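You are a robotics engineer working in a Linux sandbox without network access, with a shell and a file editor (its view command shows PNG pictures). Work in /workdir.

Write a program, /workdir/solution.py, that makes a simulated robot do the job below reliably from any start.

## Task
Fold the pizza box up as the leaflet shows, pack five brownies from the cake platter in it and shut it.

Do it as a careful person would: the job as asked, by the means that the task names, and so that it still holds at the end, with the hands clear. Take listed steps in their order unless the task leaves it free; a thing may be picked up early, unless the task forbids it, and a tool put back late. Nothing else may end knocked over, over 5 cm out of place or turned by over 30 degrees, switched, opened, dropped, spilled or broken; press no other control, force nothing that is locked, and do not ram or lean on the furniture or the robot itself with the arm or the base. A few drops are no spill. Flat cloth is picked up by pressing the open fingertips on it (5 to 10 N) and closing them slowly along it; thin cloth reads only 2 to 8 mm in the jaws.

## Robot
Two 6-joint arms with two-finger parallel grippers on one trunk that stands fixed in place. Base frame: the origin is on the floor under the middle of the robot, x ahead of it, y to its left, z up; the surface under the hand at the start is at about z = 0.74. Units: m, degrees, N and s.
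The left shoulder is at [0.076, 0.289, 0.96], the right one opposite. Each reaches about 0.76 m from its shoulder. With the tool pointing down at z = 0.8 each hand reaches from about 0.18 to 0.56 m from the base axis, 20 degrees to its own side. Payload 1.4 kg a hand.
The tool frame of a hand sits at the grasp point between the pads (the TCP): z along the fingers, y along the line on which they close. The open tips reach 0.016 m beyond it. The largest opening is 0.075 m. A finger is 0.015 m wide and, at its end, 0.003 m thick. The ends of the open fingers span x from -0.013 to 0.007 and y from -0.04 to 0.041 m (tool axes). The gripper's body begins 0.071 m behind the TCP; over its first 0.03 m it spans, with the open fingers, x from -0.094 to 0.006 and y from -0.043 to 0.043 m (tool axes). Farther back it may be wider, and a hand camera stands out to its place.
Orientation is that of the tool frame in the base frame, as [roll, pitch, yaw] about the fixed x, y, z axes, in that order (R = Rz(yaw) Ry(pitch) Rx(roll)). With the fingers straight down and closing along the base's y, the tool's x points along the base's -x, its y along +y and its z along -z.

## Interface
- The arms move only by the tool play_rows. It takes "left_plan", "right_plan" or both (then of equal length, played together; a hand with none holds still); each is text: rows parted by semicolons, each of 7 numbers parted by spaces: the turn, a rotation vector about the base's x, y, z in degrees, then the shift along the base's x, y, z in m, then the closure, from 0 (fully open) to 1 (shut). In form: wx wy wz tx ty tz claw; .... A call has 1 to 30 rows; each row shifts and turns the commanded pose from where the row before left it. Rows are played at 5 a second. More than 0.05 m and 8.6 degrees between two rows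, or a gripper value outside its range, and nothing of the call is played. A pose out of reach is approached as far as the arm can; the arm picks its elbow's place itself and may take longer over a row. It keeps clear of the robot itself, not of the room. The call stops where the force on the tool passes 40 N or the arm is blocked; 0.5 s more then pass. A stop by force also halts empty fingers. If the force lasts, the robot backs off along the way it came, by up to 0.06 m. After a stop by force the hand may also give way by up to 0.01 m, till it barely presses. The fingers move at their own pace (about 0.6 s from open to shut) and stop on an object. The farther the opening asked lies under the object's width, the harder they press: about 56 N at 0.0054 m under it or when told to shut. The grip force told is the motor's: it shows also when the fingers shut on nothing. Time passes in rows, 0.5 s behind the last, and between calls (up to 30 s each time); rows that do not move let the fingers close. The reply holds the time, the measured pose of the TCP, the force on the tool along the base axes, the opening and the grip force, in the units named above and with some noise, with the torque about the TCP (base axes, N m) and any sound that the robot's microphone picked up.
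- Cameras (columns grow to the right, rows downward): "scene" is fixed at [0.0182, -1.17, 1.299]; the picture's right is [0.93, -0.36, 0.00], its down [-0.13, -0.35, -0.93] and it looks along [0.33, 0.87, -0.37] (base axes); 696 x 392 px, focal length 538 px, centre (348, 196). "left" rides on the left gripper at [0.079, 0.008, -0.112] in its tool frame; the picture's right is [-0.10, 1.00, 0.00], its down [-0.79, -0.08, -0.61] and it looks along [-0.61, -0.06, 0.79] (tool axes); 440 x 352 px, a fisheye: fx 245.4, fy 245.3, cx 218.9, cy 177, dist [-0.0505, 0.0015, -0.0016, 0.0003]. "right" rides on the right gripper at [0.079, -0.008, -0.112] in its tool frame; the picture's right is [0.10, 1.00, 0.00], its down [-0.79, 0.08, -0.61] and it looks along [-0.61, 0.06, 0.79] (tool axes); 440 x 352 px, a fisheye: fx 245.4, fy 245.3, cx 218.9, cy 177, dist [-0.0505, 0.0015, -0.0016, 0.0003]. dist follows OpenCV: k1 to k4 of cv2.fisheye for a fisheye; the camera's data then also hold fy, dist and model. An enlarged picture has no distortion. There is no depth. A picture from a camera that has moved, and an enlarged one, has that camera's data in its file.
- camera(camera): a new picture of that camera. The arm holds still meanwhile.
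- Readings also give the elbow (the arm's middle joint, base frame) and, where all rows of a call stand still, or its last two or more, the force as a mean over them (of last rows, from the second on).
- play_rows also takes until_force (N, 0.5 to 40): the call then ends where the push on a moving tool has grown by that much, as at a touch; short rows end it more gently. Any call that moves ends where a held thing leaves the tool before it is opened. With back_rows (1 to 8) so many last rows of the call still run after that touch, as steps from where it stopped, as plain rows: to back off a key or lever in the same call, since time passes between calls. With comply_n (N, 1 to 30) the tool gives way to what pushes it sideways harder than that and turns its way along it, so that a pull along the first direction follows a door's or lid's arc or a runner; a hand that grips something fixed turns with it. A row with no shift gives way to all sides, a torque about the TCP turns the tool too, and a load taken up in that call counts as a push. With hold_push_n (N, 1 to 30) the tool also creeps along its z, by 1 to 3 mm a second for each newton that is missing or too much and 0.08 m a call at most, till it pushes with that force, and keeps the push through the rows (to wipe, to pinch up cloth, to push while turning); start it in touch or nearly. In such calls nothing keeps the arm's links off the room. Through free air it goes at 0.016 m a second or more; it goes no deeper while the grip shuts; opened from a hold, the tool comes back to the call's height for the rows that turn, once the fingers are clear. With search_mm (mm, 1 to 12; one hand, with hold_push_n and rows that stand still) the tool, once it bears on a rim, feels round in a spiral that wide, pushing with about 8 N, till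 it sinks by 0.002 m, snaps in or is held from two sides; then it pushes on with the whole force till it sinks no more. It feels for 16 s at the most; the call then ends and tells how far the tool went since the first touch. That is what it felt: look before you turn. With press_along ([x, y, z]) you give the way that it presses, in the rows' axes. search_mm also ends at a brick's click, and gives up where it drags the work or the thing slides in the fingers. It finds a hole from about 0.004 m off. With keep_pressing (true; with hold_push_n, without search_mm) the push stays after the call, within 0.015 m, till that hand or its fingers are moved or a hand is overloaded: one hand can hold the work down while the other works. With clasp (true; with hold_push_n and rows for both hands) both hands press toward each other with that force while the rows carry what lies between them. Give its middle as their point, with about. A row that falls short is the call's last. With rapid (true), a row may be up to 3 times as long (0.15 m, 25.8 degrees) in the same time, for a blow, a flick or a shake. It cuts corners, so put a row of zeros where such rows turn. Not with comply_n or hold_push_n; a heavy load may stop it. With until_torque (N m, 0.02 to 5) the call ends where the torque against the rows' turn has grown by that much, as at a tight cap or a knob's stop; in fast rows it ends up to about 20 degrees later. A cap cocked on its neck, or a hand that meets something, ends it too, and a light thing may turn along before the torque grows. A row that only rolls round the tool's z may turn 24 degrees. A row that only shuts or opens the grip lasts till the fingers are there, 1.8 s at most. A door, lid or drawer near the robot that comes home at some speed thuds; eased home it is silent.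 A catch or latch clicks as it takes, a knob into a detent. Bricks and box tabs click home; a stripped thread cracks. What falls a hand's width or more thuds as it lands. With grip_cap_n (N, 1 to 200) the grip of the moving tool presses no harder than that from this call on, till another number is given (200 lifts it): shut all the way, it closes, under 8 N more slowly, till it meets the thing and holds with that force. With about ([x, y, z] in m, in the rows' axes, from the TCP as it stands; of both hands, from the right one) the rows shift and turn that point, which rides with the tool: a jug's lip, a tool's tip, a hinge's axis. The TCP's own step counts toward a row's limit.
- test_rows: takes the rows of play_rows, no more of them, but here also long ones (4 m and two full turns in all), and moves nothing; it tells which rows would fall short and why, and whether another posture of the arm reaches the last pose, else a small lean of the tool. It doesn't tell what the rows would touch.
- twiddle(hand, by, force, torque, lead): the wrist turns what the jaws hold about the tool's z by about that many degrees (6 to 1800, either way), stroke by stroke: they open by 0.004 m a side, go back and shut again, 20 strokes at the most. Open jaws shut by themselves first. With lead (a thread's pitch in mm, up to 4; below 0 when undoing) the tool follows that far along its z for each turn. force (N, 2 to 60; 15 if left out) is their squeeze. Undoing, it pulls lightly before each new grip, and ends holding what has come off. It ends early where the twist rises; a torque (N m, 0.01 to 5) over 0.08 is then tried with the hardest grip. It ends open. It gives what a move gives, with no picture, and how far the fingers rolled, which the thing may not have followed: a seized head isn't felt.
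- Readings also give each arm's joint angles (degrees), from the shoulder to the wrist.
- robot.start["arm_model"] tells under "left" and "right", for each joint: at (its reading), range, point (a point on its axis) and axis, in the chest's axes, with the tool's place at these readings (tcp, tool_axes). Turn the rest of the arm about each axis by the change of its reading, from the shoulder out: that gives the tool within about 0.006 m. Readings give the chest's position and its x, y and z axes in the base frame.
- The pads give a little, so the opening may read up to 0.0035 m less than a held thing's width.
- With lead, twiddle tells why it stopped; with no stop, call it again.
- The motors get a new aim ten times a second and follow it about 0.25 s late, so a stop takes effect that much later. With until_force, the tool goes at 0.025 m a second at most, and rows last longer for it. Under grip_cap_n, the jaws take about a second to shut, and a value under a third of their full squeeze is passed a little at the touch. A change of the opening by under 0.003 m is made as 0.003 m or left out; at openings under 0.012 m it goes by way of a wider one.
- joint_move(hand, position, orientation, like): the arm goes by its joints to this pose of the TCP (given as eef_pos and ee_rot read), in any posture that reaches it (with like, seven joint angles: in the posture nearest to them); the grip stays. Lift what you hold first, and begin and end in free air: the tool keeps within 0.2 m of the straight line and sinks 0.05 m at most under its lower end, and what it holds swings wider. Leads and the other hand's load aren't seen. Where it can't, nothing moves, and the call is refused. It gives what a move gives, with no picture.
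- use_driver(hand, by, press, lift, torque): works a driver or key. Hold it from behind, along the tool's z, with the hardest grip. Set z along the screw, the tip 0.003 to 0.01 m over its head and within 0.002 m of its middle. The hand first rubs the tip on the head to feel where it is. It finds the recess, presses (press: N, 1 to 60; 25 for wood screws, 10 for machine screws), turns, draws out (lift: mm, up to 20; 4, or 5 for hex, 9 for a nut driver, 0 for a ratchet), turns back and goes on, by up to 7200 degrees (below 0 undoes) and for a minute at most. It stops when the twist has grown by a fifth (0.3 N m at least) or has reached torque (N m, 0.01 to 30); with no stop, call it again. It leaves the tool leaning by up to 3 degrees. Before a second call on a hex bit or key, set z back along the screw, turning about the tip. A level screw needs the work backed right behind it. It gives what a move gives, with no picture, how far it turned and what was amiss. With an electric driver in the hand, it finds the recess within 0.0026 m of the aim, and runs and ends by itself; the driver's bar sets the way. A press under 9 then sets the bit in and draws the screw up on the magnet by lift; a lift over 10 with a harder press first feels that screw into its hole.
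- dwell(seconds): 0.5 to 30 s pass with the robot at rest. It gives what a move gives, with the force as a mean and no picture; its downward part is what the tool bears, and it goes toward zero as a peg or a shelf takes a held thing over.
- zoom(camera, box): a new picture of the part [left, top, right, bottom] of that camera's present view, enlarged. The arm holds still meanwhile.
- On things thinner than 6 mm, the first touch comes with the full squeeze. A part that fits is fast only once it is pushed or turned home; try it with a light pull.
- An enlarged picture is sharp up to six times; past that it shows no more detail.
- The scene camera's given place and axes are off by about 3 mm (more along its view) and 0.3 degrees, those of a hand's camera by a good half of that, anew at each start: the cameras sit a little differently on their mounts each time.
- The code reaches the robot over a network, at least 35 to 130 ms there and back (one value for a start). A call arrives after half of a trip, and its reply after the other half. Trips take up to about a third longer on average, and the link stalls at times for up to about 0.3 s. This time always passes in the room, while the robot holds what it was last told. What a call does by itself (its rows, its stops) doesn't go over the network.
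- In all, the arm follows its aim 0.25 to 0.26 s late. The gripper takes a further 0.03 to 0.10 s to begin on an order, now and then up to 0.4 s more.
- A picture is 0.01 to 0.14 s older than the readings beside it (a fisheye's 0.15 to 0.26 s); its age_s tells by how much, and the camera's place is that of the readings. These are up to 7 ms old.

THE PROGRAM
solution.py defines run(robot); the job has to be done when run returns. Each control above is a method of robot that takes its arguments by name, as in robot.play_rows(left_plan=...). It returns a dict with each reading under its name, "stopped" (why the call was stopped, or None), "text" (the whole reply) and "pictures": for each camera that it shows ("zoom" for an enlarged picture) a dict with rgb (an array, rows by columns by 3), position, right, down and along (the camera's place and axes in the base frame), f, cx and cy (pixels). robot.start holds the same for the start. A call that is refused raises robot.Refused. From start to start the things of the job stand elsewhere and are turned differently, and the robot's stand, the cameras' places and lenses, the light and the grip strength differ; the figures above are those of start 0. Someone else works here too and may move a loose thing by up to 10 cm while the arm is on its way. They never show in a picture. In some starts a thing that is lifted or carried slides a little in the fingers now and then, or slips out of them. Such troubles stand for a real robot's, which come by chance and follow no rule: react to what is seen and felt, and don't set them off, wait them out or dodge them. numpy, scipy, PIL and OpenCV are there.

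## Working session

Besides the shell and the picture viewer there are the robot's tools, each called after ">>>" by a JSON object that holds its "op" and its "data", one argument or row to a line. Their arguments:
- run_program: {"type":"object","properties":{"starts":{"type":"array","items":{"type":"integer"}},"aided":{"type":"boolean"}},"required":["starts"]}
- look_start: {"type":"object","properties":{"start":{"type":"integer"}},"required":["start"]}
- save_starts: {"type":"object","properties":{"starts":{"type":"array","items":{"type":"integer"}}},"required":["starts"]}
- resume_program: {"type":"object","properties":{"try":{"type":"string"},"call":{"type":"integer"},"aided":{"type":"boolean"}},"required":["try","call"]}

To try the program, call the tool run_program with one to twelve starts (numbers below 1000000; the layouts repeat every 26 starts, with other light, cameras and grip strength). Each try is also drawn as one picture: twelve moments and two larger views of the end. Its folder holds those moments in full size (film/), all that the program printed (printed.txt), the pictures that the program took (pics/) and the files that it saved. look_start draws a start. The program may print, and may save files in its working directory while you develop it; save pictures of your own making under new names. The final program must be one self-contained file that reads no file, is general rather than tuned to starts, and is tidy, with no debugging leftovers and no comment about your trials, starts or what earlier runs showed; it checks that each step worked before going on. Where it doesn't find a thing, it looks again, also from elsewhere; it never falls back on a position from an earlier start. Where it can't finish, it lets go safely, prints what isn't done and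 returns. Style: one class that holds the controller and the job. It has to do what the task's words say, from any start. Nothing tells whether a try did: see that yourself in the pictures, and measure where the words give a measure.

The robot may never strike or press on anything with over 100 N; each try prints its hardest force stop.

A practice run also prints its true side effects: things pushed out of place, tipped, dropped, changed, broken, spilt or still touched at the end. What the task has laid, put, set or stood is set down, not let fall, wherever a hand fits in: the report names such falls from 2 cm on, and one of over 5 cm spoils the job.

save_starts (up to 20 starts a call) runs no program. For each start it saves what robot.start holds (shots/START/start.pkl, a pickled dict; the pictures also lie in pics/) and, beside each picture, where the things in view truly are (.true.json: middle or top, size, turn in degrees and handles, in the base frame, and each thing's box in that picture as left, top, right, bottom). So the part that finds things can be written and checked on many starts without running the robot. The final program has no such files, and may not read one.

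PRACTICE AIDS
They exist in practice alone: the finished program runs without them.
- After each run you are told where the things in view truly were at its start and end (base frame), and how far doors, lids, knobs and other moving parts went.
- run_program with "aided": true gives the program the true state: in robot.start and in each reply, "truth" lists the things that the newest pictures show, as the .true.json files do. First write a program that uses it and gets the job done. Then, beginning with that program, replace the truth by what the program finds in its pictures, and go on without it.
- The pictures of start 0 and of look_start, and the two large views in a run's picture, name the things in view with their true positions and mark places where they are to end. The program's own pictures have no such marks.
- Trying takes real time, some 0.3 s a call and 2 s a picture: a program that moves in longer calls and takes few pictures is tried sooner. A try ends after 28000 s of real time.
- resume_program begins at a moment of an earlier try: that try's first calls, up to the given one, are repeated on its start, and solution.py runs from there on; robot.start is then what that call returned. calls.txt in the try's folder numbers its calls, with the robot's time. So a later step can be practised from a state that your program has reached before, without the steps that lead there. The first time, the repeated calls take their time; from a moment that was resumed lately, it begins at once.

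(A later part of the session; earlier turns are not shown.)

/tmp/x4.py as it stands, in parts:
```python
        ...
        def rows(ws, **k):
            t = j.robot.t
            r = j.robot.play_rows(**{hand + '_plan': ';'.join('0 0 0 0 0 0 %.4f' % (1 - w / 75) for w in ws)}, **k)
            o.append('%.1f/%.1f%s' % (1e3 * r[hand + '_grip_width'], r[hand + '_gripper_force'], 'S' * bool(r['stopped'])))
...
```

>>> {"op": "run_program", "data": {
  "starts": [104,105,106,107,108,109,110,111,112,113,114,115]
}}

```text
start 104: the program ran to its end; ended at 863 s after 415 calls; force stops 4, the hardest at 53 N; side effects: none; picture: runs/104_start104/film.png
truly, at the start (base frame, m): pizza box middle [0.428, -0.039, 0.741], turned -177.0 degrees; brownie middle [0.615, -0.2, 0.757], turned -87.0 degrees; pizza box inside top [0.428, -0.041, 0.743], turned -177.0 degrees; brownie middle [0.616, -0.122, 0.757], turned -88.0 degrees; brownie middle [0.614, 0.033, 0.757], turned -92.0 degrees; brownie middle [0.616, 0.11, 0.757], turned -87.0 degrees; brownie middle [0.615, -0.045, 0.757], turned -91.0 degrees; pizza box right front ear middle [0.299, 0.081, 0.741], turned to -0.0 degrees (shut 90.0, open 0.0); pizza box wall top middle [0.42, 0.117, 0.741], turned to -0.0 degrees (shut 90.0, open 0.0); pizza box inner wall middle [0.418, 0.145, 0.741], turned to 0.0 degrees (shut 90.0, open 0.0); pizza box front wall middle [0.421, 0.088, 0.741], turned to -0.0 degrees (shut 90.0, open 0.0); pizza box right side middle [0.306, -0.046, 0.741], turned to 0.0 degrees (shut 90.0, open 0.0); pizza box right back ear middle [0.313, -0.173, 0.741], turned to 0.0 degrees (shut 90.0, open 0.0); pizza box right lid wing middle [0.33, -0.298, 0.741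], turned to 0.0 degrees (shut 90.0, open 0.0); pizza box left front ear middle [0.543, 0.094, 0.741], turned to -0.0 degrees (shut 90.0, open 0.0); pizza box back wall middle [0.435, -0.167, 0.741], turned to -0.0 degrees (shut 90.0, open 0.0)
truly, at the end (base frame, m): pizza box wall top middle [0.35, 0.248, 0.793], turned to 87.0 degrees (shut 90.0, open 0.0); pizza box front wall middle [0.35, 0.251, 0.767], turned to 89.4 degrees (shut 90.0, open 0.0); pizza box inner wall middle [0.35, 0.244, 0.768], turned to 92.2 degrees (shut 90.0, open 0.0); pizza box lid flap middle [0.35, 0.24, 0.765], turned to 86.2 degrees (shut 90.0, open 0.0); pizza box lid middle [0.348, 0.143, 0.789], turned to 93.7 degrees (shut 90.0, open 0.0); pizza box right side middle [0.252, 0.151, 0.767], turned to 89.8 degrees (shut 90.0, open 0.0); pizza box right lid wing middle [0.257, 0.147, 0.769], turned to 92.5 degrees (shut 90.0, open 0.0); pizza box left side middle [0.445, 0.148, 0.767], turned to 90.5 degrees (shut 90.0, open 0.0)
truly, parts that move: pizza box right front ear turns from 90 (shut) to 0 (open) degrees: -0 at the start, -77 to 134.7 on the way, 89.6 at the end; pizza box wall top turns from 90 (shut) to 0 (open) degrees: -0 at the start, -1.1 to 90.5 on the way, 87 at the end; pizza box inner wall turns from 90 (shut) to 0 (open) degrees: 0 at the start, 0 to 139.8 on the way, 92.2 at the end; pizza box front wall turns from 90 (shut) to 0 (open) degrees: -0 at the start, -0.1 to 90.8 on the way, 89.4 at the end; pizza box right side turns from 90 (shut) to 0 (open) degrees: 0 at the start, 0 to 160.5 on the way, 89.8 at the end; pizza box right back ear turns from 90 (shut) to 0 (open) degrees: 0 at the start, -77 to 172 on the way, 102.2 at the end; pizza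 box right lid wing turns from 90 (shut) to 0 (open) degrees: 0 at the start, 0 to 157.3 on the way, 92.5 at the end; pizza box left front ear turns from 90 (shut) to 0 (open) degrees: -0 at the start, -68 to 141.9 on the way, 89.6 at the end

start 105: the program ran to its end; ended at 834 s after 409 calls; force stops 5, the hardest at 48 N; side effects: none; picture: runs/104_start105/film.png
truly, at the start (base frame, m): pizza box middle [0.325, -0.022, 0.741], turned 175.0 degrees; brownie middle [0.565, 0.005, 0.757], turned -91.0 degrees; pizza box inside top [0.325, -0.024, 0.743], turned 175.0 degrees; brownie middle [0.564, 0.083, 0.757], turned -92.0 degrees; brownie middle [0.566, -0.072, 0.757], turned -88.0 degrees; brownie middle [0.566, 0.16, 0.757], turned -87.0 degrees; brownie middle [0.565, -0.15, 0.757], turned -87.0 degrees; pizza box back wall middle [0.314, -0.149, 0.741], turned to -0.0 degrees (shut 90.0, open 0.0); pizza box right back ear middle [0.193, -0.138, 0.741], turned to 0.0 degrees (shut 90.0, open 0.0); pizza box lid middle [0.304, -0.27, 0.741], turned to 0.0 degrees (shut 90.0, open 0.0); pizza box right front ear middle [0.214, 0.115, 0.741], turned to -0.0 degrees (shut 90.0, open 0.0); pizza box left back ear middle [0.436, -0.159, 0.741], turned to 0.0 degrees (shut 90.0, open 0.0); pizza box front wall middle [0.336, 0.105, 0.741], turned to -0.0 degrees (shut 90.0, open 0.0); pizza box wall top middle [0.338, 0.133, 0.741], turned to -0.0 degrees (shut 90.0, open 0.0); pizza box inner wall middle [0.341, 0.162, 0.741], turned to 0.0 degrees (shut 90.0, open 0.0); pizza box right lid wing middle [0.192, -0.264, 0.741], turned to 0.0 degrees (shut 90.0, open 0.0)
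truly, at the end (base frame, m): pizza box wall top middle [0.363, 0.249, 0.793], turned to 86.7 degrees (shut 90.0, open 0.0); pizza box front wall middle [0.363, 0.253, 0.767], turned to 89.5 degrees (shut 90.0, open 0.0); pizza box inner wall middle [0.363, 0.246, 0.768], turned to 92.5 degrees (shut 90.0, open 0.0); pizza box lid flap middle [0.363, 0.241, 0.765], turned to 86.1 degrees (shut 90.0, open 0.0); pizza box lid middle [0.362, 0.144, 0.789], turned to 93.8 degrees (shut 90.0, open 0.0); pizza box right side middle [0.266, 0.151, 0.767], turned to 90.4 degrees (shut 90.0, open 0.0); pizza box right lid wing middle [0.271, 0.148, 0.769], turned to 92.1 degrees (shut 90.0, open 0.0); pizza box left side middle [0.458, 0.15, 0.767], turned to 90.7 degrees (shut 90.0, open 0.0); yellow t-shirt middle [0.673, 0.459, 0.773], its own corners (two of the hem, then the upper outer ends) [[0.658, 0.416, 0.741], [0.653, 0.47, 0.741], [0.654, 0.558, 0.741], [0.725, 0.414, 0.741]], the middle of its top edge [0.675, 0.489, 0.797], 19% lying open; folded teal t-shirt middle [0.665, -0.33, 0.771], turned -89.0 degrees; folded blue t-shirt middle [0.675, -0.326, 0.75], turned -91.0 degrees
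truly, parts that move: pizza box back wall turns from 90 (shut) to 0 (open) degrees: -0 at the start, -0.8 to 90.8 on the way, 90.8 at the end; pizza box right back ear turns from 90 (shut) to 0 (open) degrees: 0 at the start, -76.5 to 172 on the way, 102.2 at the end; pizza box lid turns from 90 (shut) to 0 (open) degrees: 0 at the start, -5 to 93.8 on the way, 93.8 at the end; pizza box right front ear turns from 90 (shut) to 0 (open) degrees: -0 at the start, -76.5 to 132.7 on the way, 89.6 at the end; pizza box left back ear turns from 90 (shut) to 0 (open) degrees: 0 at the start, -64.2 to 172 on the way, 100.7 at the end; pizza box front wall turns from 90 (shut) to 0 (open) degrees: -0 at the start, -0.1 to 91.2 on the way, 89.5 at the end; pizza box wall top turns from 90 (shut) to 0 (open) degrees: -0 at the start, -1 to 90 on the way, 86.7 at the end; pizza box inner wall turns from 90 (shut) to 0 (open) degrees: 0 at the start, 0 to 139.6 on the way, 92.5 at the end

start 106: the program ran to its end; ended at 819 s after 411 calls; force stops 5, the hardest at 55 N; side effects: none; picture: runs/104_start106/film.png
truly, at the start (base frame, m): pizza box middle [0.351, -0.021, 0.741], turned 173.0 degrees; brownie middle [0.563, -0.164, 0.757], turned -88.0 degrees; pizza box inside top [0.351, -0.023, 0.743], turned 173.0 degrees; brownie middle [0.562, 0.069, 0.757], turned -87.0 degrees; brownie middle [0.562, -0.086, 0.757], turned -91.0 degrees; brownie middle [0.562, -0.241, 0.757], turned -87.0 degrees; brownie middle [0.561, -0.009, 0.757], turned -92.0 degrees; pizza box right front ear middle [0.246, 0.12, 0.741], turned to -0.0 degrees (shut 90.0, open 0.0); pizza box right side middle [0.23, -0.006, 0.741], turned to 0.0 degrees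 (shut 90.0, open 0.0); pizza box front wall middle [0.367, 0.105, 0.741], turned to -0.0 degrees (shut 90.0, open 0.0); pizza box lid flap middle [0.305, -0.385, 0.741], turned to 0.0 degrees (shut 90.0, open 0.0); pizza box wall top middle [0.371, 0.134, 0.741], turned to -0.0 degrees (shut 90.0, open 0.0); pizza box inner wall middle [0.374, 0.162, 0.741], turned to 0.0 degrees (shut 90.0, open 0.0); pizza box right back ear middle [0.214, -0.132, 0.741], turned to 0.0 degrees (shut 90.0, open 0.0); pizza box right lid wing middle [0.208, -0.258, 0.741], turned to 0.0 degrees (shut 90.0, open 0.0); pizza box lid middle [0.32, -0.269, 0.741], turned to 0.0 degrees (shut 90.0, open 0.0)
truly, at the end (base frame, m): pizza box wall top middle [0.339, 0.252, 0.793], turned to 79.9 degrees (shut 90.0, open 0.0); pizza box front wall middle [0.339, 0.255, 0.767], turned to 89.5 degrees (shut 90.0, open 0.0); pizza box inner wall middle [0.339, 0.248, 0.769], turned to 99.2 degrees (shut 90.0, open 0.0); pizza box lid middle [0.339, 0.147, 0.789], turned to 93.4 degrees (shut 90.0, open 0.0); pizza box right side middle [0.243, 0.153, 0.767], turned to 90.4 degrees (shut 90.0, open 0.0); pizza box right lid wing middle [0.248, 0.15, 0.769], turned to 93.0 degrees (shut 90.0, open 0.0); pizza box left side middle [0.435, 0.154, 0.767], turned to 90.5 degrees (shut 90.0, open 0.0); folded teal t-shirt middle [0.665, -0.429, 0.771], turned -89.0 degrees; folded blue t-shirt middle [0.675, -0.425, 0.75], turned -91.0 degrees; yellow t-shirt middle [0.673, 0.359, 0.773], its own corners (two of the hem, then the upper outer ends) [[0.658, 0.316, 0.741], [0.653, 0.37, 0.741], [0.654, 0.458, 0.741], [0.725, 0.314, 0.741]], the middle of its top edge [0.675, 0.389, 0.797], 19%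 lying open
truly, parts that move: pizza box right front ear turns from 90 (shut) to 0 (open) degrees: -0 at the start, -76.8 to 131.1 on the way, 89.6 at the end; pizza box right side turns from 90 (shut) to 0 (open) degrees: 0 at the start, 0 to 160.5 on the way, 90.4 at the end; pizza box front wall turns from 90 (shut) to 0 (open) degrees: -0 at the start, -0 to 90.7 on the way, 89.5 at the end; pizza box lid flap turns from 90 (shut) to 0 (open) degrees: 0 at the start, -26.2 to 134.5 on the way, 86.5 at the end; pizza box wall top turns from 90 (shut) to 0 (open) degrees: -0 at the start, -0.1 to 87.8 on the way, 79.9 at the end; pizza box inner wall turns from 90 (shut) to 0 (open) degrees: 0 at the start, 0 to 138.2 on the way, 99.2 at the end; pizza box right back ear turns from 90 (shut) to 0 (open) degrees: 0 at the start, -76.8 to 172 on the way, 102.4 at the end; pizza box right lid wing turns from 90 (shut) to 0 (open) degrees: 0 at the start, 0 to 158.6 on the way, 93 at the end

start 107: the program ran to its end; ended at 887 s after 425 calls; force stops 7, the hardest at 51 N; side effects: none; picture: runs/104_start107/film.png
truly, at the start (base frame, m): pizza box middle [0.379, -0.087, 0.741], turned 165.0 degrees; brownie middle [0.616, 0.11, 0.757], turned -87.0 degrees; pizza box inside top [0.379, -0.089, 0.743], turned 165.0 degrees; brownie middle [0.615, -0.2, 0.757], turned -87.0 degrees; brownie middle [0.615, -0.045, 0.757], turned -91.0 degrees; brownie middle [0.614, 0.033, 0.757], turned -92.0 degrees; brownie middle [0.616, -0.122, 0.757], turned -88.0 degrees; pizza box right front ear middle [0.295, 0.068, 0.741], turned to -0.0 degrees (shut 90.0, open 0.0); pizza box inner wall middle [0.428, 0.091, 0.741], turned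 to 0.0 degrees (shut 90.0, open 0.0); pizza box wall top middle [0.42, 0.064, 0.741], turned to -0.0 degrees (shut 90.0, open 0.0); pizza box front wall middle [0.413, 0.036, 0.741], turned to -0.0 degrees (shut 90.0, open 0.0); pizza box right side middle [0.262, -0.055, 0.741], turned to -0.0 degrees (shut 90.0, open 0.0); pizza box right back ear middle [0.228, -0.177, 0.741], turned to 0.0 degrees (shut 90.0, open 0.0); pizza box back wall middle [0.346, -0.21, 0.741], turned to -0.0 degrees (shut 90.0, open 0.0); pizza box right lid wing middle [0.205, -0.302, 0.741], turned to 0.0 degrees (shut 90.0, open 0.0); pizza box lid middle [0.314, -0.328, 0.741], turned to -0.0 degrees (shut 90.0, open 0.0)
truly, at the end (base frame, m): pizza box wall top middle [0.358, 0.249, 0.793], turned to 85.5 degrees (shut 90.0, open 0.0); pizza box front wall middle [0.358, 0.252, 0.767], turned to 89.5 degrees (shut 90.0, open 0.0); pizza box inner wall middle [0.358, 0.245, 0.768], turned to 93.7 degrees (shut 90.0, open 0.0); pizza box lid flap middle [0.358, 0.241, 0.765], turned to 86.4 degrees (shut 90.0, open 0.0); pizza box lid middle [0.357, 0.144, 0.789], turned to 93.5 degrees (shut 90.0, open 0.0); pizza box right side middle [0.26, 0.151, 0.767], turned to 90.2 degrees (shut 90.0, open 0.0); pizza box right lid wing middle [0.266, 0.148, 0.769], turned to 92.4 degrees (shut 90.0, open 0.0); pizza box left side middle [0.453, 0.149, 0.767], turned to 90.5 degrees (shut 90.0, open 0.0)
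truly, parts that move: pizza box right front ear turns from 90 (shut) to 0 (open) degrees: -0 at the start, -76.9 to 133 on the way, 89.6 at the end; pizza box inner wall turns from 90 (shut) to 0 (open) degrees: 0 at the start, 0 to 139.8 on the way, 93.7 at the end; pizza box wall top turns from 90 (shut) to 0 (open) degrees: -0 at the start, -1.3 to 88.6 on the way, 85.5 at the end; pizza box front wall turns from 90 (shut) to 0 (open) degrees: -0 at the start, -0 to 90.9 on the way, 89.5 at the end; pizza box right side turns from 90 (shut) to 0 (open) degrees: -0 at the start, -0 to 160.5 on the way, 90.2 at the end; pizza box right back ear turns from 90 (shut) to 0 (open) degrees: 0 at the start, -76.8 to 172 on the way, 102.5 at the end; pizza box back wall turns from 90 (shut) to 0 (open) degrees: -0 at the start, -2.7 to 88.4 on the way, 88.4 at the end; pizza box right lid wing turns from 90 (shut) to 0 (open) degrees: 0 at the start, 0 to 157.2 on the way, 92.4 at the end

start 108: the program ran to its end; ended at 965 s after 465 calls; force stops 5, the hardest at 53 N; side effects: none; picture: runs/104_start108/film.png
truly, at the start (base frame, m): pizza box middle [0.474, 0.182, 0.741], turned 177.0 degrees; brownie middle [0.665, -0.1, 0.757], turned -87.0 degrees; pizza box inside top [0.474, 0.181, 0.743], turned 177.0 degrees; brownie middle [0.666, -0.022, 0.757], turned -88.0 degrees; brownie middle [0.665, 0.055, 0.757], turned -91.0 degrees; brownie middle [0.664, 0.133, 0.757], turned -92.0 degrees; brownie middle [0.666, 0.21, 0.757], turned -87.0 degrees; pizza box right side middle [0.352, 0.188, 0.741], turned to 0.0 degrees (shut 90.0, open 0.0); pizza box right back ear middle [0.346, 0.062, 0.741], turned to 0.0 degrees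 (shut 90.0, open 0.0); pizza box right front ear middle [0.359, 0.316, 0.741], turned to -0.0 degrees (shut 90.0, open 0.0); pizza box back wall middle [0.468, 0.055, 0.741], turned to -0.0 degrees (shut 90.0, open 0.0); pizza box right lid wing middle [0.35, -0.065, 0.741], turned to 0.0 degrees (shut 90.0, open 0.0); pizza box front wall middle [0.48, 0.309, 0.741], turned to -0.0 degrees (shut 90.0, open 0.0); pizza box wall top middle [0.482, 0.338, 0.741], turned to -0.0 degrees (shut 90.0, open 0.0); pizza box inner wall middle [0.483, 0.367, 0.741], turned to 0.0 degrees (shut 90.0, open 0.0); pizza box lid flap middle [0.456, -0.184, 0.741], turned to 0.0 degrees (shut 90.0, open 0.0)
truly, at the end (base frame, m): pizza box wall top middle [0.36, 0.258, 0.793], turned to 83.5 degrees (shut 90.0, open 0.0); pizza box front wall middle [0.36, 0.261, 0.767], turned to 89.5 degrees (shut 90.0, open 0.0); pizza box inner wall middle [0.36, 0.254, 0.768], turned to 95.6 degrees (shut 90.0, open 0.0); pizza box lid middle [0.361, 0.154, 0.789], turned to 93.1 degrees (shut 90.0, open 0.0); pizza box right side middle [0.265, 0.159, 0.767], turned to 90.1 degrees (shut 90.0, open 0.0); pizza box right lid wing middle [0.27, 0.156, 0.769], turned to 92.2 degrees (shut 90.0, open 0.0); pizza box left side middle [0.457, 0.16, 0.767], turned to 90.5 degrees (shut 90.0, open 0.0)
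truly, parts that move: pizza box right side turns from 90 (shut) to 0 (open) degrees: 0 at the start, 0 to 160.3 on the way, 90.1 at the end; pizza box right back ear turns from 90 (shut) to 0 (open) degrees: 0 at the start, -76.4 to 172 on the way, 100.9 at the end; pizza box right front ear turns from 90 (shut) to 0 (open) degrees: -0 at the start, -76.5 to 133.8 on the way, 89.6 at the end; pizza box back wall turns from 90 (shut) to 0 (open) degrees: -0 at the start, -0.3 to 19.7 on the way, 19.7 at the end; pizza box right lid wing turns from 90 (shut) to 0 (open) degrees: 0 at the start, 0 to 156.9 on the way, 92.2 at the end; pizza box front wall turns from 90 (shut) to 0 (open) degrees: -0 at the start, -0.1 to 90.7 on the way, 89.5 at the end; pizza box wall top turns from 90 (shut) to 0 (open) degrees: -0 at the start, -1.3 to 89.1 on the way, 83.5 at the end; pizza box inner wall turns from 90 (shut) to 0 (open) degrees: 0 at the start, 0 to 140.1 on the way, 95.6 at the end

start 109: the program ran to its end; ended at 854 s after 406 calls; force stops 5, the hardest at 53 N; side effects: none; picture: runs/104_start109/film.png
truly, at the start (base frame, m): pizza box middle [0.426, -0.003, 0.741], turned -179.0 degrees; brownie middle [0.616, 0.11, 0.757], turned -87.0 degrees; pizza box inside top [0.426, -0.005, 0.743], turned -179.0 degrees; brownie middle [0.616, -0.122, 0.757], turned -88.0 degrees; brownie middle [0.615, -0.2, 0.757], turned -87.0 degrees; brownie middle [0.614, 0.033, 0.757], turned -92.0 degrees; brownie middle [0.615, -0.045, 0.757], turned -91.0 degrees; pizza box right back ear middle [0.307, -0.133, 0.741], turned to 0.0 degrees (shut 90.0, open 0.0); pizza box right front ear middle [0.3, 0.121, 0.741], turned to -0.0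 degrees (shut 90.0, open 0.0); pizza box right side middle [0.303, -0.006, 0.741], turned to 0.0 degrees (shut 90.0, open 0.0); pizza box right lid wing middle [0.32, -0.259, 0.741], turned to 0.0 degrees (shut 90.0, open 0.0); pizza box back wall middle [0.429, -0.13, 0.741], turned to -0.0 degrees (shut 90.0, open 0.0); pizza box lid middle [0.432, -0.252, 0.741], turned to 0.0 degrees (shut 90.0, open 0.0); pizza box front wall middle [0.422, 0.124, 0.741], turned to -0.0 degrees (shut 90.0, open 0.0); pizza box wall top middle [0.422, 0.153, 0.741], turned to -0.0 degrees (shut 90.0, open 0.0); pizza box inner wall middle [0.421, 0.181, 0.741], turned to 0.0 degrees (shut 90.0, open 0.0)
truly, at the end (base frame, m): pizza box wall top middle [0.364, 0.252, 0.793], turned to 87.8 degrees (shut 90.0, open 0.0); pizza box front wall middle [0.364, 0.256, 0.767], turned to 89.4 degrees (shut 90.0, open 0.0); pizza box inner wall middle [0.364, 0.248, 0.768], turned to 91.4 degrees (shut 90.0, open 0.0); pizza box lid flap middle [0.364, 0.244, 0.768], turned to 87.6 degrees (shut 90.0, open 0.0); pizza box lid middle [0.363, 0.148, 0.791], turned to 92.4 degrees (shut 90.0, open 0.0); pizza box right side middle [0.267, 0.154, 0.767], turned to 89.8 degrees (shut 90.0, open 0.0); pizza box right lid wing middle [0.272, 0.151, 0.771], turned to 92.4 degrees (shut 90.0, open 0.0); pizza box left side middle [0.46, 0.153, 0.767], turned to 90.4 degrees (shut 90.0, open 0.0)
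truly, parts that move: pizza box right back ear turns from 90 (shut) to 0 (open) degrees: 0 at the start, -76.5 to 172 on the way, 102.5 at the end; pizza box right front ear turns from 90 (shut) to 0 (open) degrees: -0 at the start, -76.6 to 132.5 on the way, 89.6 at the end; pizza box right side turns from 90 (shut) to 0 (open) degrees: 0 at the start, 0 to 160.4 on the way, 89.8 at the end; pizza box right lid wing turns from 90 (shut) to 0 (open) degrees: 0 at the start, 0 to 157 on the way, 92.4 at the end; pizza box back wall turns from 90 (shut) to 0 (open) degrees: -0 at the start, -1.3 to 88.6 on the way, 88.6 at the end; pizza box lid turns from 90 (shut) to 0 (open) degrees: 0 at the start, -2.1 to 92.9 on the way, 92.4 at the end; pizza box front wall turns from 90 (shut) to 0 (open) degrees: -0 at the start, -0.1 to 90.7 on the way, 89.4 at the end; pizza box wall top turns from 90 (shut) to 0 (open) degrees: -0 at the start, -0.4 to 90.2 on the way, 87.8 at the end

start 110: the program ran to its end; ended at 961 s after 467 calls; force stops 7, the hardest at 48 N; side effects: none; picture: runs/104_start110/film.png
truly, at the start (base frame, m): pizza box middle [0.28, -0.1, 0.741], turned -169.0 degrees; brownie middle [0.515, -0.095, 0.757], turned -91.0 degrees; pizza box inside top [0.28, -0.102, 0.743], turned -169.0 degrees; brownie middle [0.514, -0.017, 0.757], turned -92.0 degrees; brownie middle [0.516, 0.06, 0.757], turned -87.0 degrees; brownie middle [0.515, -0.25, 0.757], turned -87.0 degrees; brownie middle [0.516, -0.172, 0.757], turned -88.0 degrees; pizza box back wall middle [0.305, -0.225, 0.741], turned to -0.0 degrees (shut 90.0, open 0.0); pizza box lid middle [0.329, -0.344, 0.741], turned to 0.0 degrees (shut 90.0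, open 0.0); pizza box right back ear middle [0.185, -0.248, 0.741], turned to 0.0 degrees (shut 90.0, open 0.0); pizza box left back ear middle [0.424, -0.2, 0.741], turned to 0.0 degrees (shut 90.0, open 0.0); pizza box right lid wing middle [0.219, -0.37, 0.741], turned to 0.0 degrees (shut 90.0, open 0.0); pizza box left lid wing middle [0.439, -0.326, 0.741], turned to 0.0 degrees (shut 90.0, open 0.0); pizza box right side middle [0.16, -0.124, 0.741], turned to 0.0 degrees (shut 90.0, open 0.0); pizza box left side middle [0.4, -0.076, 0.741], turned to 0.0 degrees (shut 90.0, open 0.0); pizza box lid flap middle [0.351, -0.46, 0.741], turned to 0.0 degrees (shut 90.0, open 0.0)
truly, at the end (base frame, m): pizza box inside top [0.367, 0.141, 0.743], turned 178.0 degrees; pizza box wall top middle [0.371, 0.241, 0.793], turned to 87.1 degrees (shut 90.0, open 0.0); pizza box front wall middle [0.371, 0.244, 0.767], turned to 89.4 degrees (shut 90.0, open 0.0); pizza box inner wall middle [0.37, 0.237, 0.768], turned to 92.0 degrees (shut 90.0, open 0.0); pizza box lid middle [0.367, 0.136, 0.789], turned to 93.7 degrees (shut 90.0, open 0.0); yellow t-shirt middle [0.623, 0.359, 0.773], its own corners (two of the hem, then the upper outer ends) [[0.608, 0.316, 0.741], [0.603, 0.37, 0.741], [0.604, 0.458, 0.741], [0.675, 0.314, 0.741]], the middle of its top edge [0.625, 0.389, 0.797], 19% lying open; pizza box right side middle [0.271, 0.146, 0.767], turned to 90.4 degrees (shut 90.0, open 0.0); pizza box right lid wing middle [0.276, 0.142, 0.769], turned to 92.7 degrees (shut 90.0, open 0.0); folded teal t-shirt middle [0.615, -0.43, 0.771], turned -89.0 degrees; folded blue t-shirt middle [0.625, -0.426, 0.75], turned -91.0 degrees; pizza box left side middle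 [0.463, 0.139, 0.767], turned to 90.5 degrees (shut 90.0, open 0.0)
truly, parts that move: pizza box back wall turns from 90 (shut) to 0 (open) degrees: -0 at the start, -1.6 to 90.9 on the way, 88.3 at the end; pizza box lid turns from 90 (shut) to 0 (open) degrees: 0 at the start, -4.3 to 93.7 on the way, 93.7 at the end; pizza box right back ear turns from 90 (shut) to 0 (open) degrees: 0 at the start, -77.5 to 172 on the way, 101.8 at the end; pizza box left back ear turns from 90 (shut) to 0 (open) degrees: 0 at the start, -76.2 to 172 on the way, 102.8 at the end; pizza box right lid wing turns from 90 (shut) to 0 (open) degrees: 0 at the start, 0 to 157.8 on the way, 92.7 at the end; pizza box left lid wing turns from 90 (shut) to 0 (open) degrees: 0 at the start, 0 to 158.7 on the way, 93.3 at the end; pizza box right side turns from 90 (shut) to 0 (open) degrees: 0 at the start, 0 to 160.7 on the way, 90.4 at the end; pizza box left side turns from 90 (shut) to 0 (open) degrees: 0 at the start, 0 to 160.3 on the way, 90.5 at the end

start 111: the program ran to its end; ended at 941 s after 454 calls; force stops 10, the hardest at 47 N; side effects: none; picture: runs/104_start111/film.png
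truly, at the start (base frame, m): pizza box middle [0.446, 0.147, 0.741], turned 180.0 degrees; brownie middle [0.666, -0.022, 0.757], turned -88.0 degrees; pizza box inside top [0.446, 0.146, 0.743], turned 180.0 degrees; brownie middle [0.664, 0.133, 0.757], turned -92.0 degrees; brownie middle [0.666, 0.21, 0.757], turned -87.0 degrees; brownie middle [0.665, -0.1, 0.757], turned -87.0 degrees; brownie middle [0.665, 0.055, 0.757], turned -91.0 degrees; pizza box right side middle [0.324, 0.147, 0.741], turned to 0.0 degrees (shut 90.0, open 0.0); pizza box right front ear middle [0.324, 0.275, 0.741], turned to -0.0 degrees (shut 90.0, open 0.0); pizza box right back ear middle [0.324, 0.021, 0.741], turned to 0.0 degrees (shut 90.0, open 0.0); pizza box front wall middle [0.447, 0.275, 0.741], turned to -0.0 degrees (shut 90.0, open 0.0); pizza box back wall middle [0.446, 0.02, 0.741], turned to -0.0 degrees (shut 90.0, open 0.0); pizza box wall top middle [0.447, 0.303, 0.741], turned to -0.0 degrees (shut 90.0, open 0.0); pizza box inner wall middle [0.447, 0.332, 0.741], turned to 0.0 degrees (shut 90.0, open 0.0); pizza box right lid wing middle [0.334, -0.105, 0.741], turned to 0.0 degrees (shut 90.0, open 0.0); pizza box lid flap middle [0.446, -0.22, 0.741], turned to 0.0 degrees (shut 90.0, open 0.0)
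truly, at the end (base frame, m): pizza box wall top middle [0.368, 0.237, 0.793], turned to 84.6 degrees (shut 90.0, open 0.0); pizza box front wall middle [0.368, 0.241, 0.767], turned to 89.5 degrees (shut 90.0, open 0.0); pizza box inner wall middle [0.368, 0.233, 0.768], turned to 94.6 degrees (shut 90.0, open 0.0); pizza box lid flap middle [0.368, 0.229, 0.765], turned to 86.3 degrees (shut 90.0, open 0.0); pizza box lid middle [0.366, 0.132, 0.789], turned to 93.6 degrees (shut 90.0, open 0.0); pizza box right side middle [0.27, 0.141, 0.767], turned to 90.4 degrees (shut 90.0, open 0.0); pizza box right lid wing middle [0.275, 0.137, 0.769], turned to 92.6 degrees (shut 90.0, open 0.0); pizza box left side middle [0.462, 0.137, 0.767], turned to 90.5 degrees (shut 90.0, open 0.0)
truly, parts that move: pizza box right side turns from 90 (shut) to 0 (open) degrees: 0 at the start, 0 to 160.6 on the way, 90.4 at the end; pizza box right front ear turns from 90 (shut) to 0 (open) degrees: -0 at the start, -77.4 to 137.2 on the way, 89.6 at the end; pizza box right back ear turns from 90 (shut) to 0 (open) degrees: 0 at the start, -77.3 to 172 on the way, 102.9 at the end; pizza box front wall turns from 90 (shut) to 0 (open) degrees: -0 at the start, -0.1 to 90.7 on the way, 89.5 at the end; pizza box back wall turns from 90 (shut) to 0 (open) degrees: -0 at the start, -0.3 to 21.8 on the way, 21.8 at the end; pizza box wall top turns from 90 (shut) to 0 (open) degrees: -0 at the start, -0.2 to 89.3 on the way, 84.6 at the end; pizza box inner wall turns from 90 (shut) to 0 (open) degrees: 0 at the start, 0 to 138.8 on the way, 94.6 at the end; pizza box right lid wing turns from 90 (shut) to 0 (open) degrees: 0 at the start, 0 to 157.9 on the way, 92.6 at the end

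start 112: the program ran to its end; ended at 977 s after 487 calls; force stops 5, the hardest at 52 N; side effects: none; picture: runs/104_start112/film.png
truly, at the start (base frame, m): pizza box middle [0.287, -0.085, 0.741], turned 171.0 degrees; brownie middle [0.514, -0.017, 0.757], turned -92.0 degrees; pizza box inside top [0.286, -0.087, 0.743], turned 171.0 degrees; brownie middle [0.515, -0.095, 0.757], turned -91.0 degrees; brownie middle [0.516, 0.06, 0.757], turned -87.0 degrees; brownie middle [0.516, -0.172, 0.757], turned -88.0 degrees; brownie middle [0.515, -0.25, 0.757], turned -87.0 degrees; pizza box left back ear middle [0.387, -0.23, 0.741], turned to 0.0 degrees (shut 90.0, open 0.0); pizza box back wall middle [0.267, -0.211, 0.741], turned to -0.0 degrees (shut 90.0, open 0.0); pizza box left side middle [0.407, -0.104, 0.741], turned to 0.0 degrees (shut 90.0, open 0.0); pizza box left lid wing middle [0.358, -0.352, 0.741], turned to 0.0 degrees (shut 90.0, open 0.0); pizza box lid middle [0.248, -0.332, 0.741], turned to 0.0 degrees (shut 90.0, open 0.0); pizza box wall top middle [0.311, 0.069, 0.741], turned to -0.0 degrees (shut 90.0, open 0.0); pizza box inner wall middle [0.315, 0.097, 0.741], turned to 0.0 degrees (shut 90.0, open 0.0); pizza box front wall middle [0.306, 0.04, 0.741], turned to -0.0 degrees (shut 90.0, open 0.0); pizza box right front ear middle [0.186, 0.06, 0.741], turned to -0.0 degrees (shut 90.0, open 0.0)
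truly, at the end (base frame, m): pizza box inside top [0.36, 0.148, 0.743], turned 178.0 degrees; pizza box wall top middle [0.364, 0.248, 0.793], turned to 82.7 degrees (shut 90.0, open 0.0); pizza box front wall middle [0.364, 0.251, 0.767], turned to 89.5 degrees (shut 90.0, open 0.0); pizza box inner wall middle [0.364, 0.244, 0.768], turned to 96.5 degrees (shut 90.0, open 0.0); pizza box lid flap middle [0.363, 0.24, 0.765], turned to 86.1 degrees (shut 90.0, open 0.0); pizza box lid middle [0.36, 0.143, 0.789], turned to 93.8 degrees (shut 90.0, open 0.0); pizza box right side middle [0.264, 0.153, 0.767], turned to 90.2 degrees (shut 90.0, open 0.0); pizza box right lid wing middle [0.269, 0.149, 0.769], turned to 92.1 degrees (shut 90.0, open 0.0); folded teal t-shirt middle [0.615, -0.43, 0.771], turned -89.0 degrees; yellow t-shirt middle [0.623, 0.359, 0.773], its own corners (two of the hem, then the upper outer ends) [[0.608, 0.316, 0.741], [0.603, 0.37, 0.741], [0.604, 0.458, 0.741], [0.675, 0.314, 0.741]], the middle of its top edge [0.625, 0.389, 0.797], 19% lying open; folded blue t-shirt middle [0.625, -0.426, 0.75], turned -91.0 degrees; pizza box left side middle [0.457, 0.146, 0.767], turned to 90.4 degrees (shut 90.0, open 0.0)
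truly, parts that move: pizza box left back ear turns from 90 (shut) to 0 (open) degrees: 0 at the start, -64.4 to 172 on the way, 99.8 at the end; pizza box back wall turns from 90 (shut) to 0 (open) degrees: -0 at the start, -2.4 to 24.8 on the way, 24.7 at the end; pizza box left side turns from 90 (shut) to 0 (open) degrees: 0 at the start, 0 to 156.5 on the way, 90.4 at the end; pizza box left lid wing turns from 90 (shut) to 0 (open) degrees: 0 at the start, 0 to 159.6 on the way, 93.8 at the end; pizza box lid turns from 90 (shut) to 0 (open) degrees: 0 at the start, -8 to 93.8 on the way, 93.8 at the end; pizza box wall top turns from 90 (shut) to 0 (open) degrees: -0 at the start, -1.3 to 89.9 on the way, 82.7 at the end; pizza box inner wall turns from 90 (shut) to 0 (open) degrees: 0 at the start, 0 to 139 on the way, 96.5 at the end; pizza box front wall turns from 90 (shut) to 0 (open) degrees: -0 at the start, -0.1 to 90.8 on the way, 89.5 at the end

start 113: the program ran to its end; ended at 849 s after 418 calls; force stops 3, the hardest at 54 N; side effects: none; picture: runs/104_start113/film.png
truly, at the start (base frame, m): pizza box middle [0.357, 0.06, 0.741], turned -178.0 degrees; brownie middle [0.565, 0.055, 0.757], turned -91.0 degrees; pizza box inside top [0.357, 0.058, 0.743], turned -178.0 degrees; brownie middle [0.564, 0.133, 0.757], turned -92.0 degrees; brownie middle [0.565, -0.1, 0.757], turned -87.0 degrees; brownie middle [0.566, -0.022, 0.757], turned -88.0 degrees; brownie middle [0.566, 0.21, 0.757], turned -87.0 degrees; pizza box back wall middle [0.362, -0.067, 0.741], turned to -0.0 degrees (shut 90.0, open 0.0); pizza box right back ear middle [0.24, -0.072, 0.741], turned to 0.0 degrees (shut 90.0, open 0.0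); pizza box lid middle [0.367, -0.189, 0.741], turned to 0.0 degrees (shut 90.0, open 0.0); pizza box front wall middle [0.352, 0.187, 0.741], turned to -0.0 degrees (shut 90.0, open 0.0); pizza box right front ear middle [0.23, 0.183, 0.741], turned to -0.0 degrees (shut 90.0, open 0.0); pizza box right lid wing middle [0.255, -0.197, 0.741], turned to 0.0 degrees (shut 90.0, open 0.0); pizza box wall top middle [0.351, 0.216, 0.741], turned to -0.0 degrees (shut 90.0, open 0.0); pizza box inner wall middle [0.35, 0.244, 0.741], turned to 0.0 degrees (shut 90.0, open 0.0); pizza box right side middle [0.235, 0.055, 0.741], turned to 0.0 degrees (shut 90.0, open 0.0)
truly, at the end (base frame, m): pizza box wall top middle [0.354, 0.248, 0.793], turned to 81.9 degrees (shut 90.0, open 0.0); pizza box front wall middle [0.354, 0.252, 0.767], turned to 89.5 degrees (shut 90.0, open 0.0); pizza box inner wall middle [0.354, 0.245, 0.768], turned to 97.3 degrees (shut 90.0, open 0.0); pizza box lid flap middle [0.354, 0.24, 0.766], turned to 86.5 degrees (shut 90.0, open 0.0); pizza box lid middle [0.351, 0.143, 0.79], turned to 93.4 degrees (shut 90.0, open 0.0); pizza box right side middle [0.255, 0.153, 0.767], turned to 90.6 degrees (shut 90.0, open 0.0); pizza box right lid wing middle [0.259, 0.149, 0.769], turned to 91.3 degrees (shut 90.0, open 0.0); pizza box left side middle [0.447, 0.147, 0.767], turned to 90.6 degrees (shut 90.0, open 0.0); yellow t-shirt middle [0.673, 0.509, 0.773], its own corners (two of the hem, then the upper outer ends) [[0.658, 0.466, 0.741], [0.653, 0.52, 0.741], [0.654, 0.608, 0.741], [0.725, 0.464, 0.741]], the middle of its top edge [0.675, 0.539, 0.797], 19% lying open
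truly, parts that move: pizza box back wall turns from 90 (shut) to 0 (open) degrees: -0 at the start, -1.3 to 88.2 on the way, 88.2 at the end; pizza box right back ear turns from 90 (shut) to 0 (open) degrees: 0 at the start, -77.1 to 172 on the way, 102.6 at the end; pizza box lid turns from 90 (shut) to 0 (open) degrees: 0 at the start, -1.9 to 93.6 on the way, 93.4 at the end; pizza box front wall turns from 90 (shut) to 0 (open) degrees: -0 at the start, -0.1 to 90.7 on the way, 89.5 at the end; pizza box right front ear turns from 90 (shut) to 0 (open) degrees: -0 at the start, -77.2 to 137.8 on the way, 89.6 at the end; pizza box right lid wing turns from 90 (shut) to 0 (open) degrees: 0 at the start, 0 to 155.3 on the way, 91.3 at the end; pizza box wall top turns from 90 (shut) to 0 (open) degrees: -0 at the start, -0.7 to 87.7 on the way, 81.9 at the end; pizza box inner wall turns from 90 (shut) to 0 (open) degrees: 0 at the start, 0 to 139 on the way, 97.3 at the end

start 114: the program ran to its end; ended at 854 s after 416 calls; force stops 4, the hardest at 48 N; side effects: none; picture: runs/104_start114/film.png
truly, at the start (base frame, m): pizza box middle [0.449, 0.012, 0.741], turned -172.0 degrees; brownie middle [0.664, 0.083, 0.757], turned -92.0 degrees; pizza box inside top [0.45, 0.01, 0.743], turned -172.0 degrees; brownie middle [0.666, 0.16, 0.757], turned -87.0 degrees; brownie middle [0.666, -0.072, 0.757], turned -88.0 degrees; brownie middle [0.665, -0.15, 0.757], turned -87.0 degrees; brownie middle [0.665, 0.005, 0.757], turned -91.0 degrees; pizza box right back ear middle [0.347, -0.131, 0.741], turned to 0.0 degrees (shut 90.0, open 0.0); pizza box right side middle [0.328, -0.006, 0.741], turned to 0.0 degrees (shut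 90.0, open 0.0); pizza box back wall middle [0.468, -0.114, 0.741], turned to -0.0 degrees (shut 90.0, open 0.0); pizza box right lid wing middle [0.374, -0.254, 0.741], turned to 0.0 degrees (shut 90.0, open 0.0); pizza box right front ear middle [0.31, 0.121, 0.741], turned to -0.0 degrees (shut 90.0, open 0.0); pizza box wall top middle [0.427, 0.166, 0.741], turned to -0.0 degrees (shut 90.0, open 0.0); pizza box inner wall middle [0.423, 0.194, 0.741], turned to 0.0 degrees (shut 90.0, open 0.0); pizza box front wall middle [0.431, 0.138, 0.741], turned to -0.0 degrees (shut 90.0, open 0.0); pizza box lid middle [0.485, -0.235, 0.741], turned to 0.0 degrees (shut 90.0, open 0.0)
truly, at the end (base frame, m): pizza box wall top middle [0.369, 0.243, 0.793], turned to 84.3 degrees (shut 90.0, open 0.0); pizza box front wall middle [0.369, 0.246, 0.767], turned to 89.5 degrees (shut 90.0, open 0.0); pizza box inner wall middle [0.368, 0.239, 0.768], turned to 94.9 degrees (shut 90.0, open 0.0); pizza box lid middle [0.367, 0.139, 0.789], turned to 92.3 degrees (shut 90.0, open 0.0); pizza box right side middle [0.27, 0.146, 0.767], turned to 89.6 degrees (shut 90.0, open 0.0); pizza box right lid wing middle [0.274, 0.143, 0.769], turned to 88.0 degrees (shut 90.0, open 0.0); pizza box left side middle [0.464, 0.143, 0.767], turned to 89.6 degrees (shut 90.0, open 0.0)
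truly, parts that move: pizza box right back ear turns from 90 (shut) to 0 (open) degrees: 0 at the start, -78.1 to 172 on the way, 102.6 at the end; pizza box right side turns from 90 (shut) to 0 (open) degrees: 0 at the start, 0 to 160.8 on the way, 89.6 at the end; pizza box back wall turns from 90 (shut) to 0 (open) degrees: -0 at the start, -0.3 to 24.9 on the way, 24.9 at the end; pizza box right lid wing turns from 90 (shut) to 0 (open) degrees: 0 at the start, 0 to 147.7 on the way, 88 at the end; pizza box right front ear turns from 90 (shut) to 0 (open) degrees: -0 at the start, -78.1 to 135 on the way, 89.6 at the end; pizza box wall top turns from 90 (shut) to 0 (open) degrees: -0 at the start, -1 to 89.4 on the way, 84.3 at the end; pizza box inner wall turns from 90 (shut) to 0 (open) degrees: 0 at the start, 0 to 134.1 on the way, 94.9 at the end; pizza box front wall turns from 90 (shut) to 0 (open) degrees: -0 at the start, -0.1 to 90.6 on the way, 89.5 at the end

start 115: the program ran to its end; ended at 828 s after 399 calls; force stops 3, the hardest at 55 N; side effects: none; picture: runs/104_start115/film.png
truly, at the start (base frame, m): pizza box middle [0.392, -0.055, 0.741], turned 168.0 degrees; brownie middle [0.615, -0.25, 0.757], turned -87.0 degrees; pizza box inside top [0.392, -0.057, 0.743], turned 168.0 degrees; brownie middle [0.616, 0.06, 0.757], turned -87.0 degrees; brownie middle [0.614, -0.017, 0.757], turned -92.0 degrees; brownie middle [0.615, -0.095, 0.757], turned -91.0 degrees; brownie middle [0.616, -0.172, 0.757], turned -88.0 degrees; pizza box right back ear middle [0.246, -0.153, 0.741], turned to 0.0 degrees (shut 90.0, open 0.0); pizza box right front ear middle [0.3, 0.095, 0.741], turned to -0.0 degrees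 (shut 90.0, open 0.0); pizza box right side middle [0.273, -0.029, 0.741], turned to 0.0 degrees (shut 90.0, open 0.0); pizza box back wall middle [0.365, -0.18, 0.741], turned to -0.0 degrees (shut 90.0, open 0.0); pizza box right lid wing middle [0.229, -0.278, 0.741], turned to 0.0 degrees (shut 90.0, open 0.0); pizza box lid middle [0.339, -0.299, 0.741], turned to -0.0 degrees (shut 90.0, open 0.0); pizza box front wall middle [0.419, 0.069, 0.741], turned to -0.0 degrees (shut 90.0, open 0.0); pizza box wall top middle [0.425, 0.097, 0.741], turned to -0.0 degrees (shut 90.0, open 0.0); pizza box inner wall middle [0.431, 0.125, 0.741], turned to 0.0 degrees (shut 90.0, open 0.0)
truly, at the end (base frame, m): pizza box wall top middle [0.355, 0.253, 0.793], turned to 84.1 degrees (shut 90.0, open 0.0); pizza box front wall middle [0.355, 0.256, 0.767], turned to 89.5 degrees (shut 90.0, open 0.0); pizza box inner wall middle [0.355, 0.249, 0.768], turned to 95.0 degrees (shut 90.0, open 0.0); pizza box lid flap middle [0.355, 0.245, 0.767], turned to 87.6 degrees (shut 90.0, open 0.0); pizza box lid middle [0.354, 0.148, 0.79], turned to 92.4 degrees (shut 90.0, open 0.0); pizza box right side middle [0.258, 0.155, 0.767], turned to 90.4 degrees (shut 90.0, open 0.0); pizza box right lid wing middle [0.263, 0.152, 0.77], turned to 92.5 degrees (shut 90.0, open 0.0); pizza box left side middle [0.45, 0.153, 0.767], turned to 90.4 degrees (shut 90.0, open 0.0)
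truly, parts that move: pizza box right back ear turns from 90 (shut) to 0 (open) degrees: 0 at the start, -76.6 to 172 on the way, 102.2 at the end; pizza box right front ear turns from 90 (shut) to 0 (open) degrees: -0 at the start, -76.7 to 135.3 on the way, 89.6 at the end; pizza box right side turns from 90 (shut) to 0 (open) degrees: 0 at the start, 0 to 160.4 on the way, 90.4 at the end; pizza box back wall turns from 90 (shut) to 0 (open) degrees: -0 at the start, -1.9 to 88.7 on the way, 88.7 at the end; pizza box right lid wing turns from 90 (shut) to 0 (open) degrees: 0 at the start, 0 to 157.6 on the way, 92.5 at the end; pizza box lid turns from 90 (shut) to 0 (open) degrees: -0 at the start, -3 to 92.6 on the way, 92.4 at the end; pizza box front wall turns from 90 (shut) to 0 (open) degrees: -0 at the start, -0.1 to 90.7 on the way, 89.5 at the end; pizza box wall top turns from 90 (shut) to 0 (open) degrees: -0 at the start, -0.3 to 89.2 on the way, 84.1 at the end
```

```bash
cd /workdir; md5sum solution.py; cp solution.py /tmp/final_v1.py; for d in runs/104_start*; do echo "$d printed: [$(cat $d/printed.txt)] pics $(ls $d/pics | wc -l)"; done; ls runs/104_start104 runs/104_start104/film; tail -5 runs/104_start104/calls.txt | cut -c1-200; ls runs/104_start104/pics | tail -8
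```

```text
35313ee0bf029434d836e7e8460f5da4  solution.py
runs/104_start104 printed: [] pics 152
runs/104_start105 printed: [] pics 144
runs/104_start106 printed: [] pics 144
runs/104_start107 printed: [] pics 152
runs/104_start108 printed: [] pics 168
runs/104_start109 printed: [] pics 146
runs/104_start110 printed: [] pics 168
runs/104_start111 printed: [] pics 152
runs/104_start112 printed: [] pics 180
runs/104_start113 printed: [] pics 148
runs/104_start114 printed: [] pics 154
runs/104_start115 printed: [] pics 144
runs/104_start104:
calls.txt
film
film.png
pics
printed.txt
solution.py

runs/104_start104/film:
00_0s.png
01_38s.png
02_63s.png
03_104s.png
04_150s.png
05_189s.png
06_284s.png
07_359s.png
08_500s.png
09_695s.png
10_774s.png
11_863s.png
411 856.8 s play_rows
412 858.9 s play_rows
413 859.0 s camera
414 860.9 s play_rows
415 862.7 s play_rows
423_left.json
423_left.png
436_left.json
436_left.png
438_left.json
438_left.png
465_left.json
465_left.png
```

View /workdir/runs/104_start114/film.png

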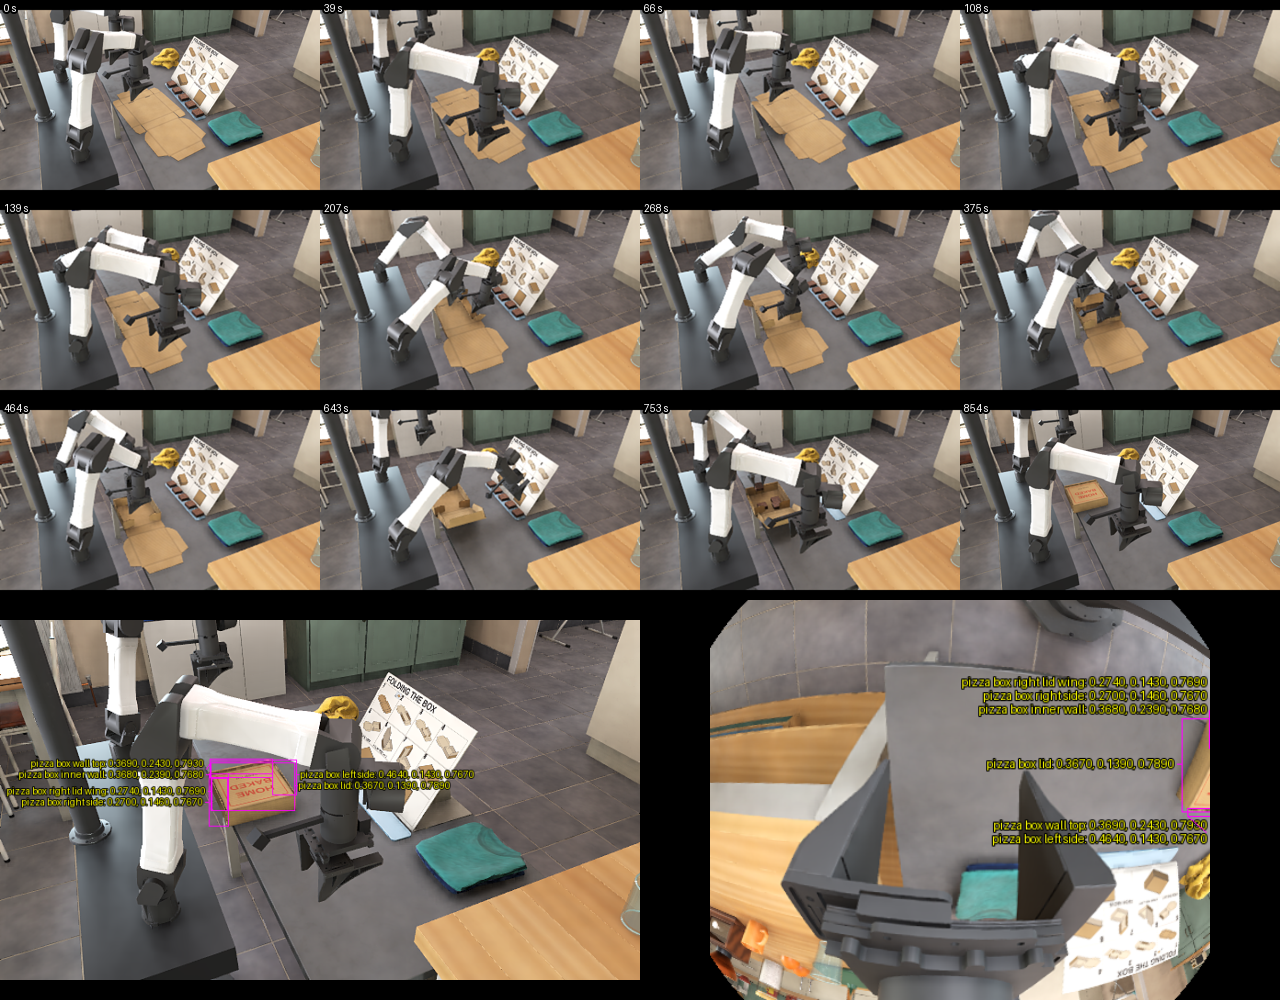

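```bash
cd /workdir; ls runs/104_start114/pics/*.png | tail -7; cat > /tmp/cs.py <<'E'
import sys,glob,cv2,numpy as np
run=sys.argv[1]; k=int(sys.argv[2]); rows=[]
for d in sorted(glob.glob('/workdir/runs/%s_start*'%run)):
    P=sorted(glob.glob(d+'/pics/*.png'),key=lambda p:int(p.split('/')[-1].split('_')[0]))
    im=cv2.imread(P[k])[:290,30:410].copy(); cv2.putText(im,d.split('start')[-1]+' '+P[k].split('/')[-1][:-4],(4,16),0,.55,(0,255,255),2); rows.append(im)
rows+=[0*rows[0]]*(-len(rows)%4)
cv2.imwrite(sys.argv[3],np.concatenate([np.concatenate(rows[i:i+4],1) for i in range(0,len(rows),4)],0))
E
python3 /tmp/cs.py 104 -3 /tmp/a.png; python3 /tmp/cs.py 104 -1 /tmp/b.png
```

```text
runs/104_start114/pics/403_left.png
runs/104_start114/pics/419_left.png
runs/104_start114/pics/421_left.png
runs/104_start114/pics/423_left.png
runs/104_start114/pics/437_left.png
runs/104_start114/pics/440_left.png
runs/104_start114/pics/465_left.png
```

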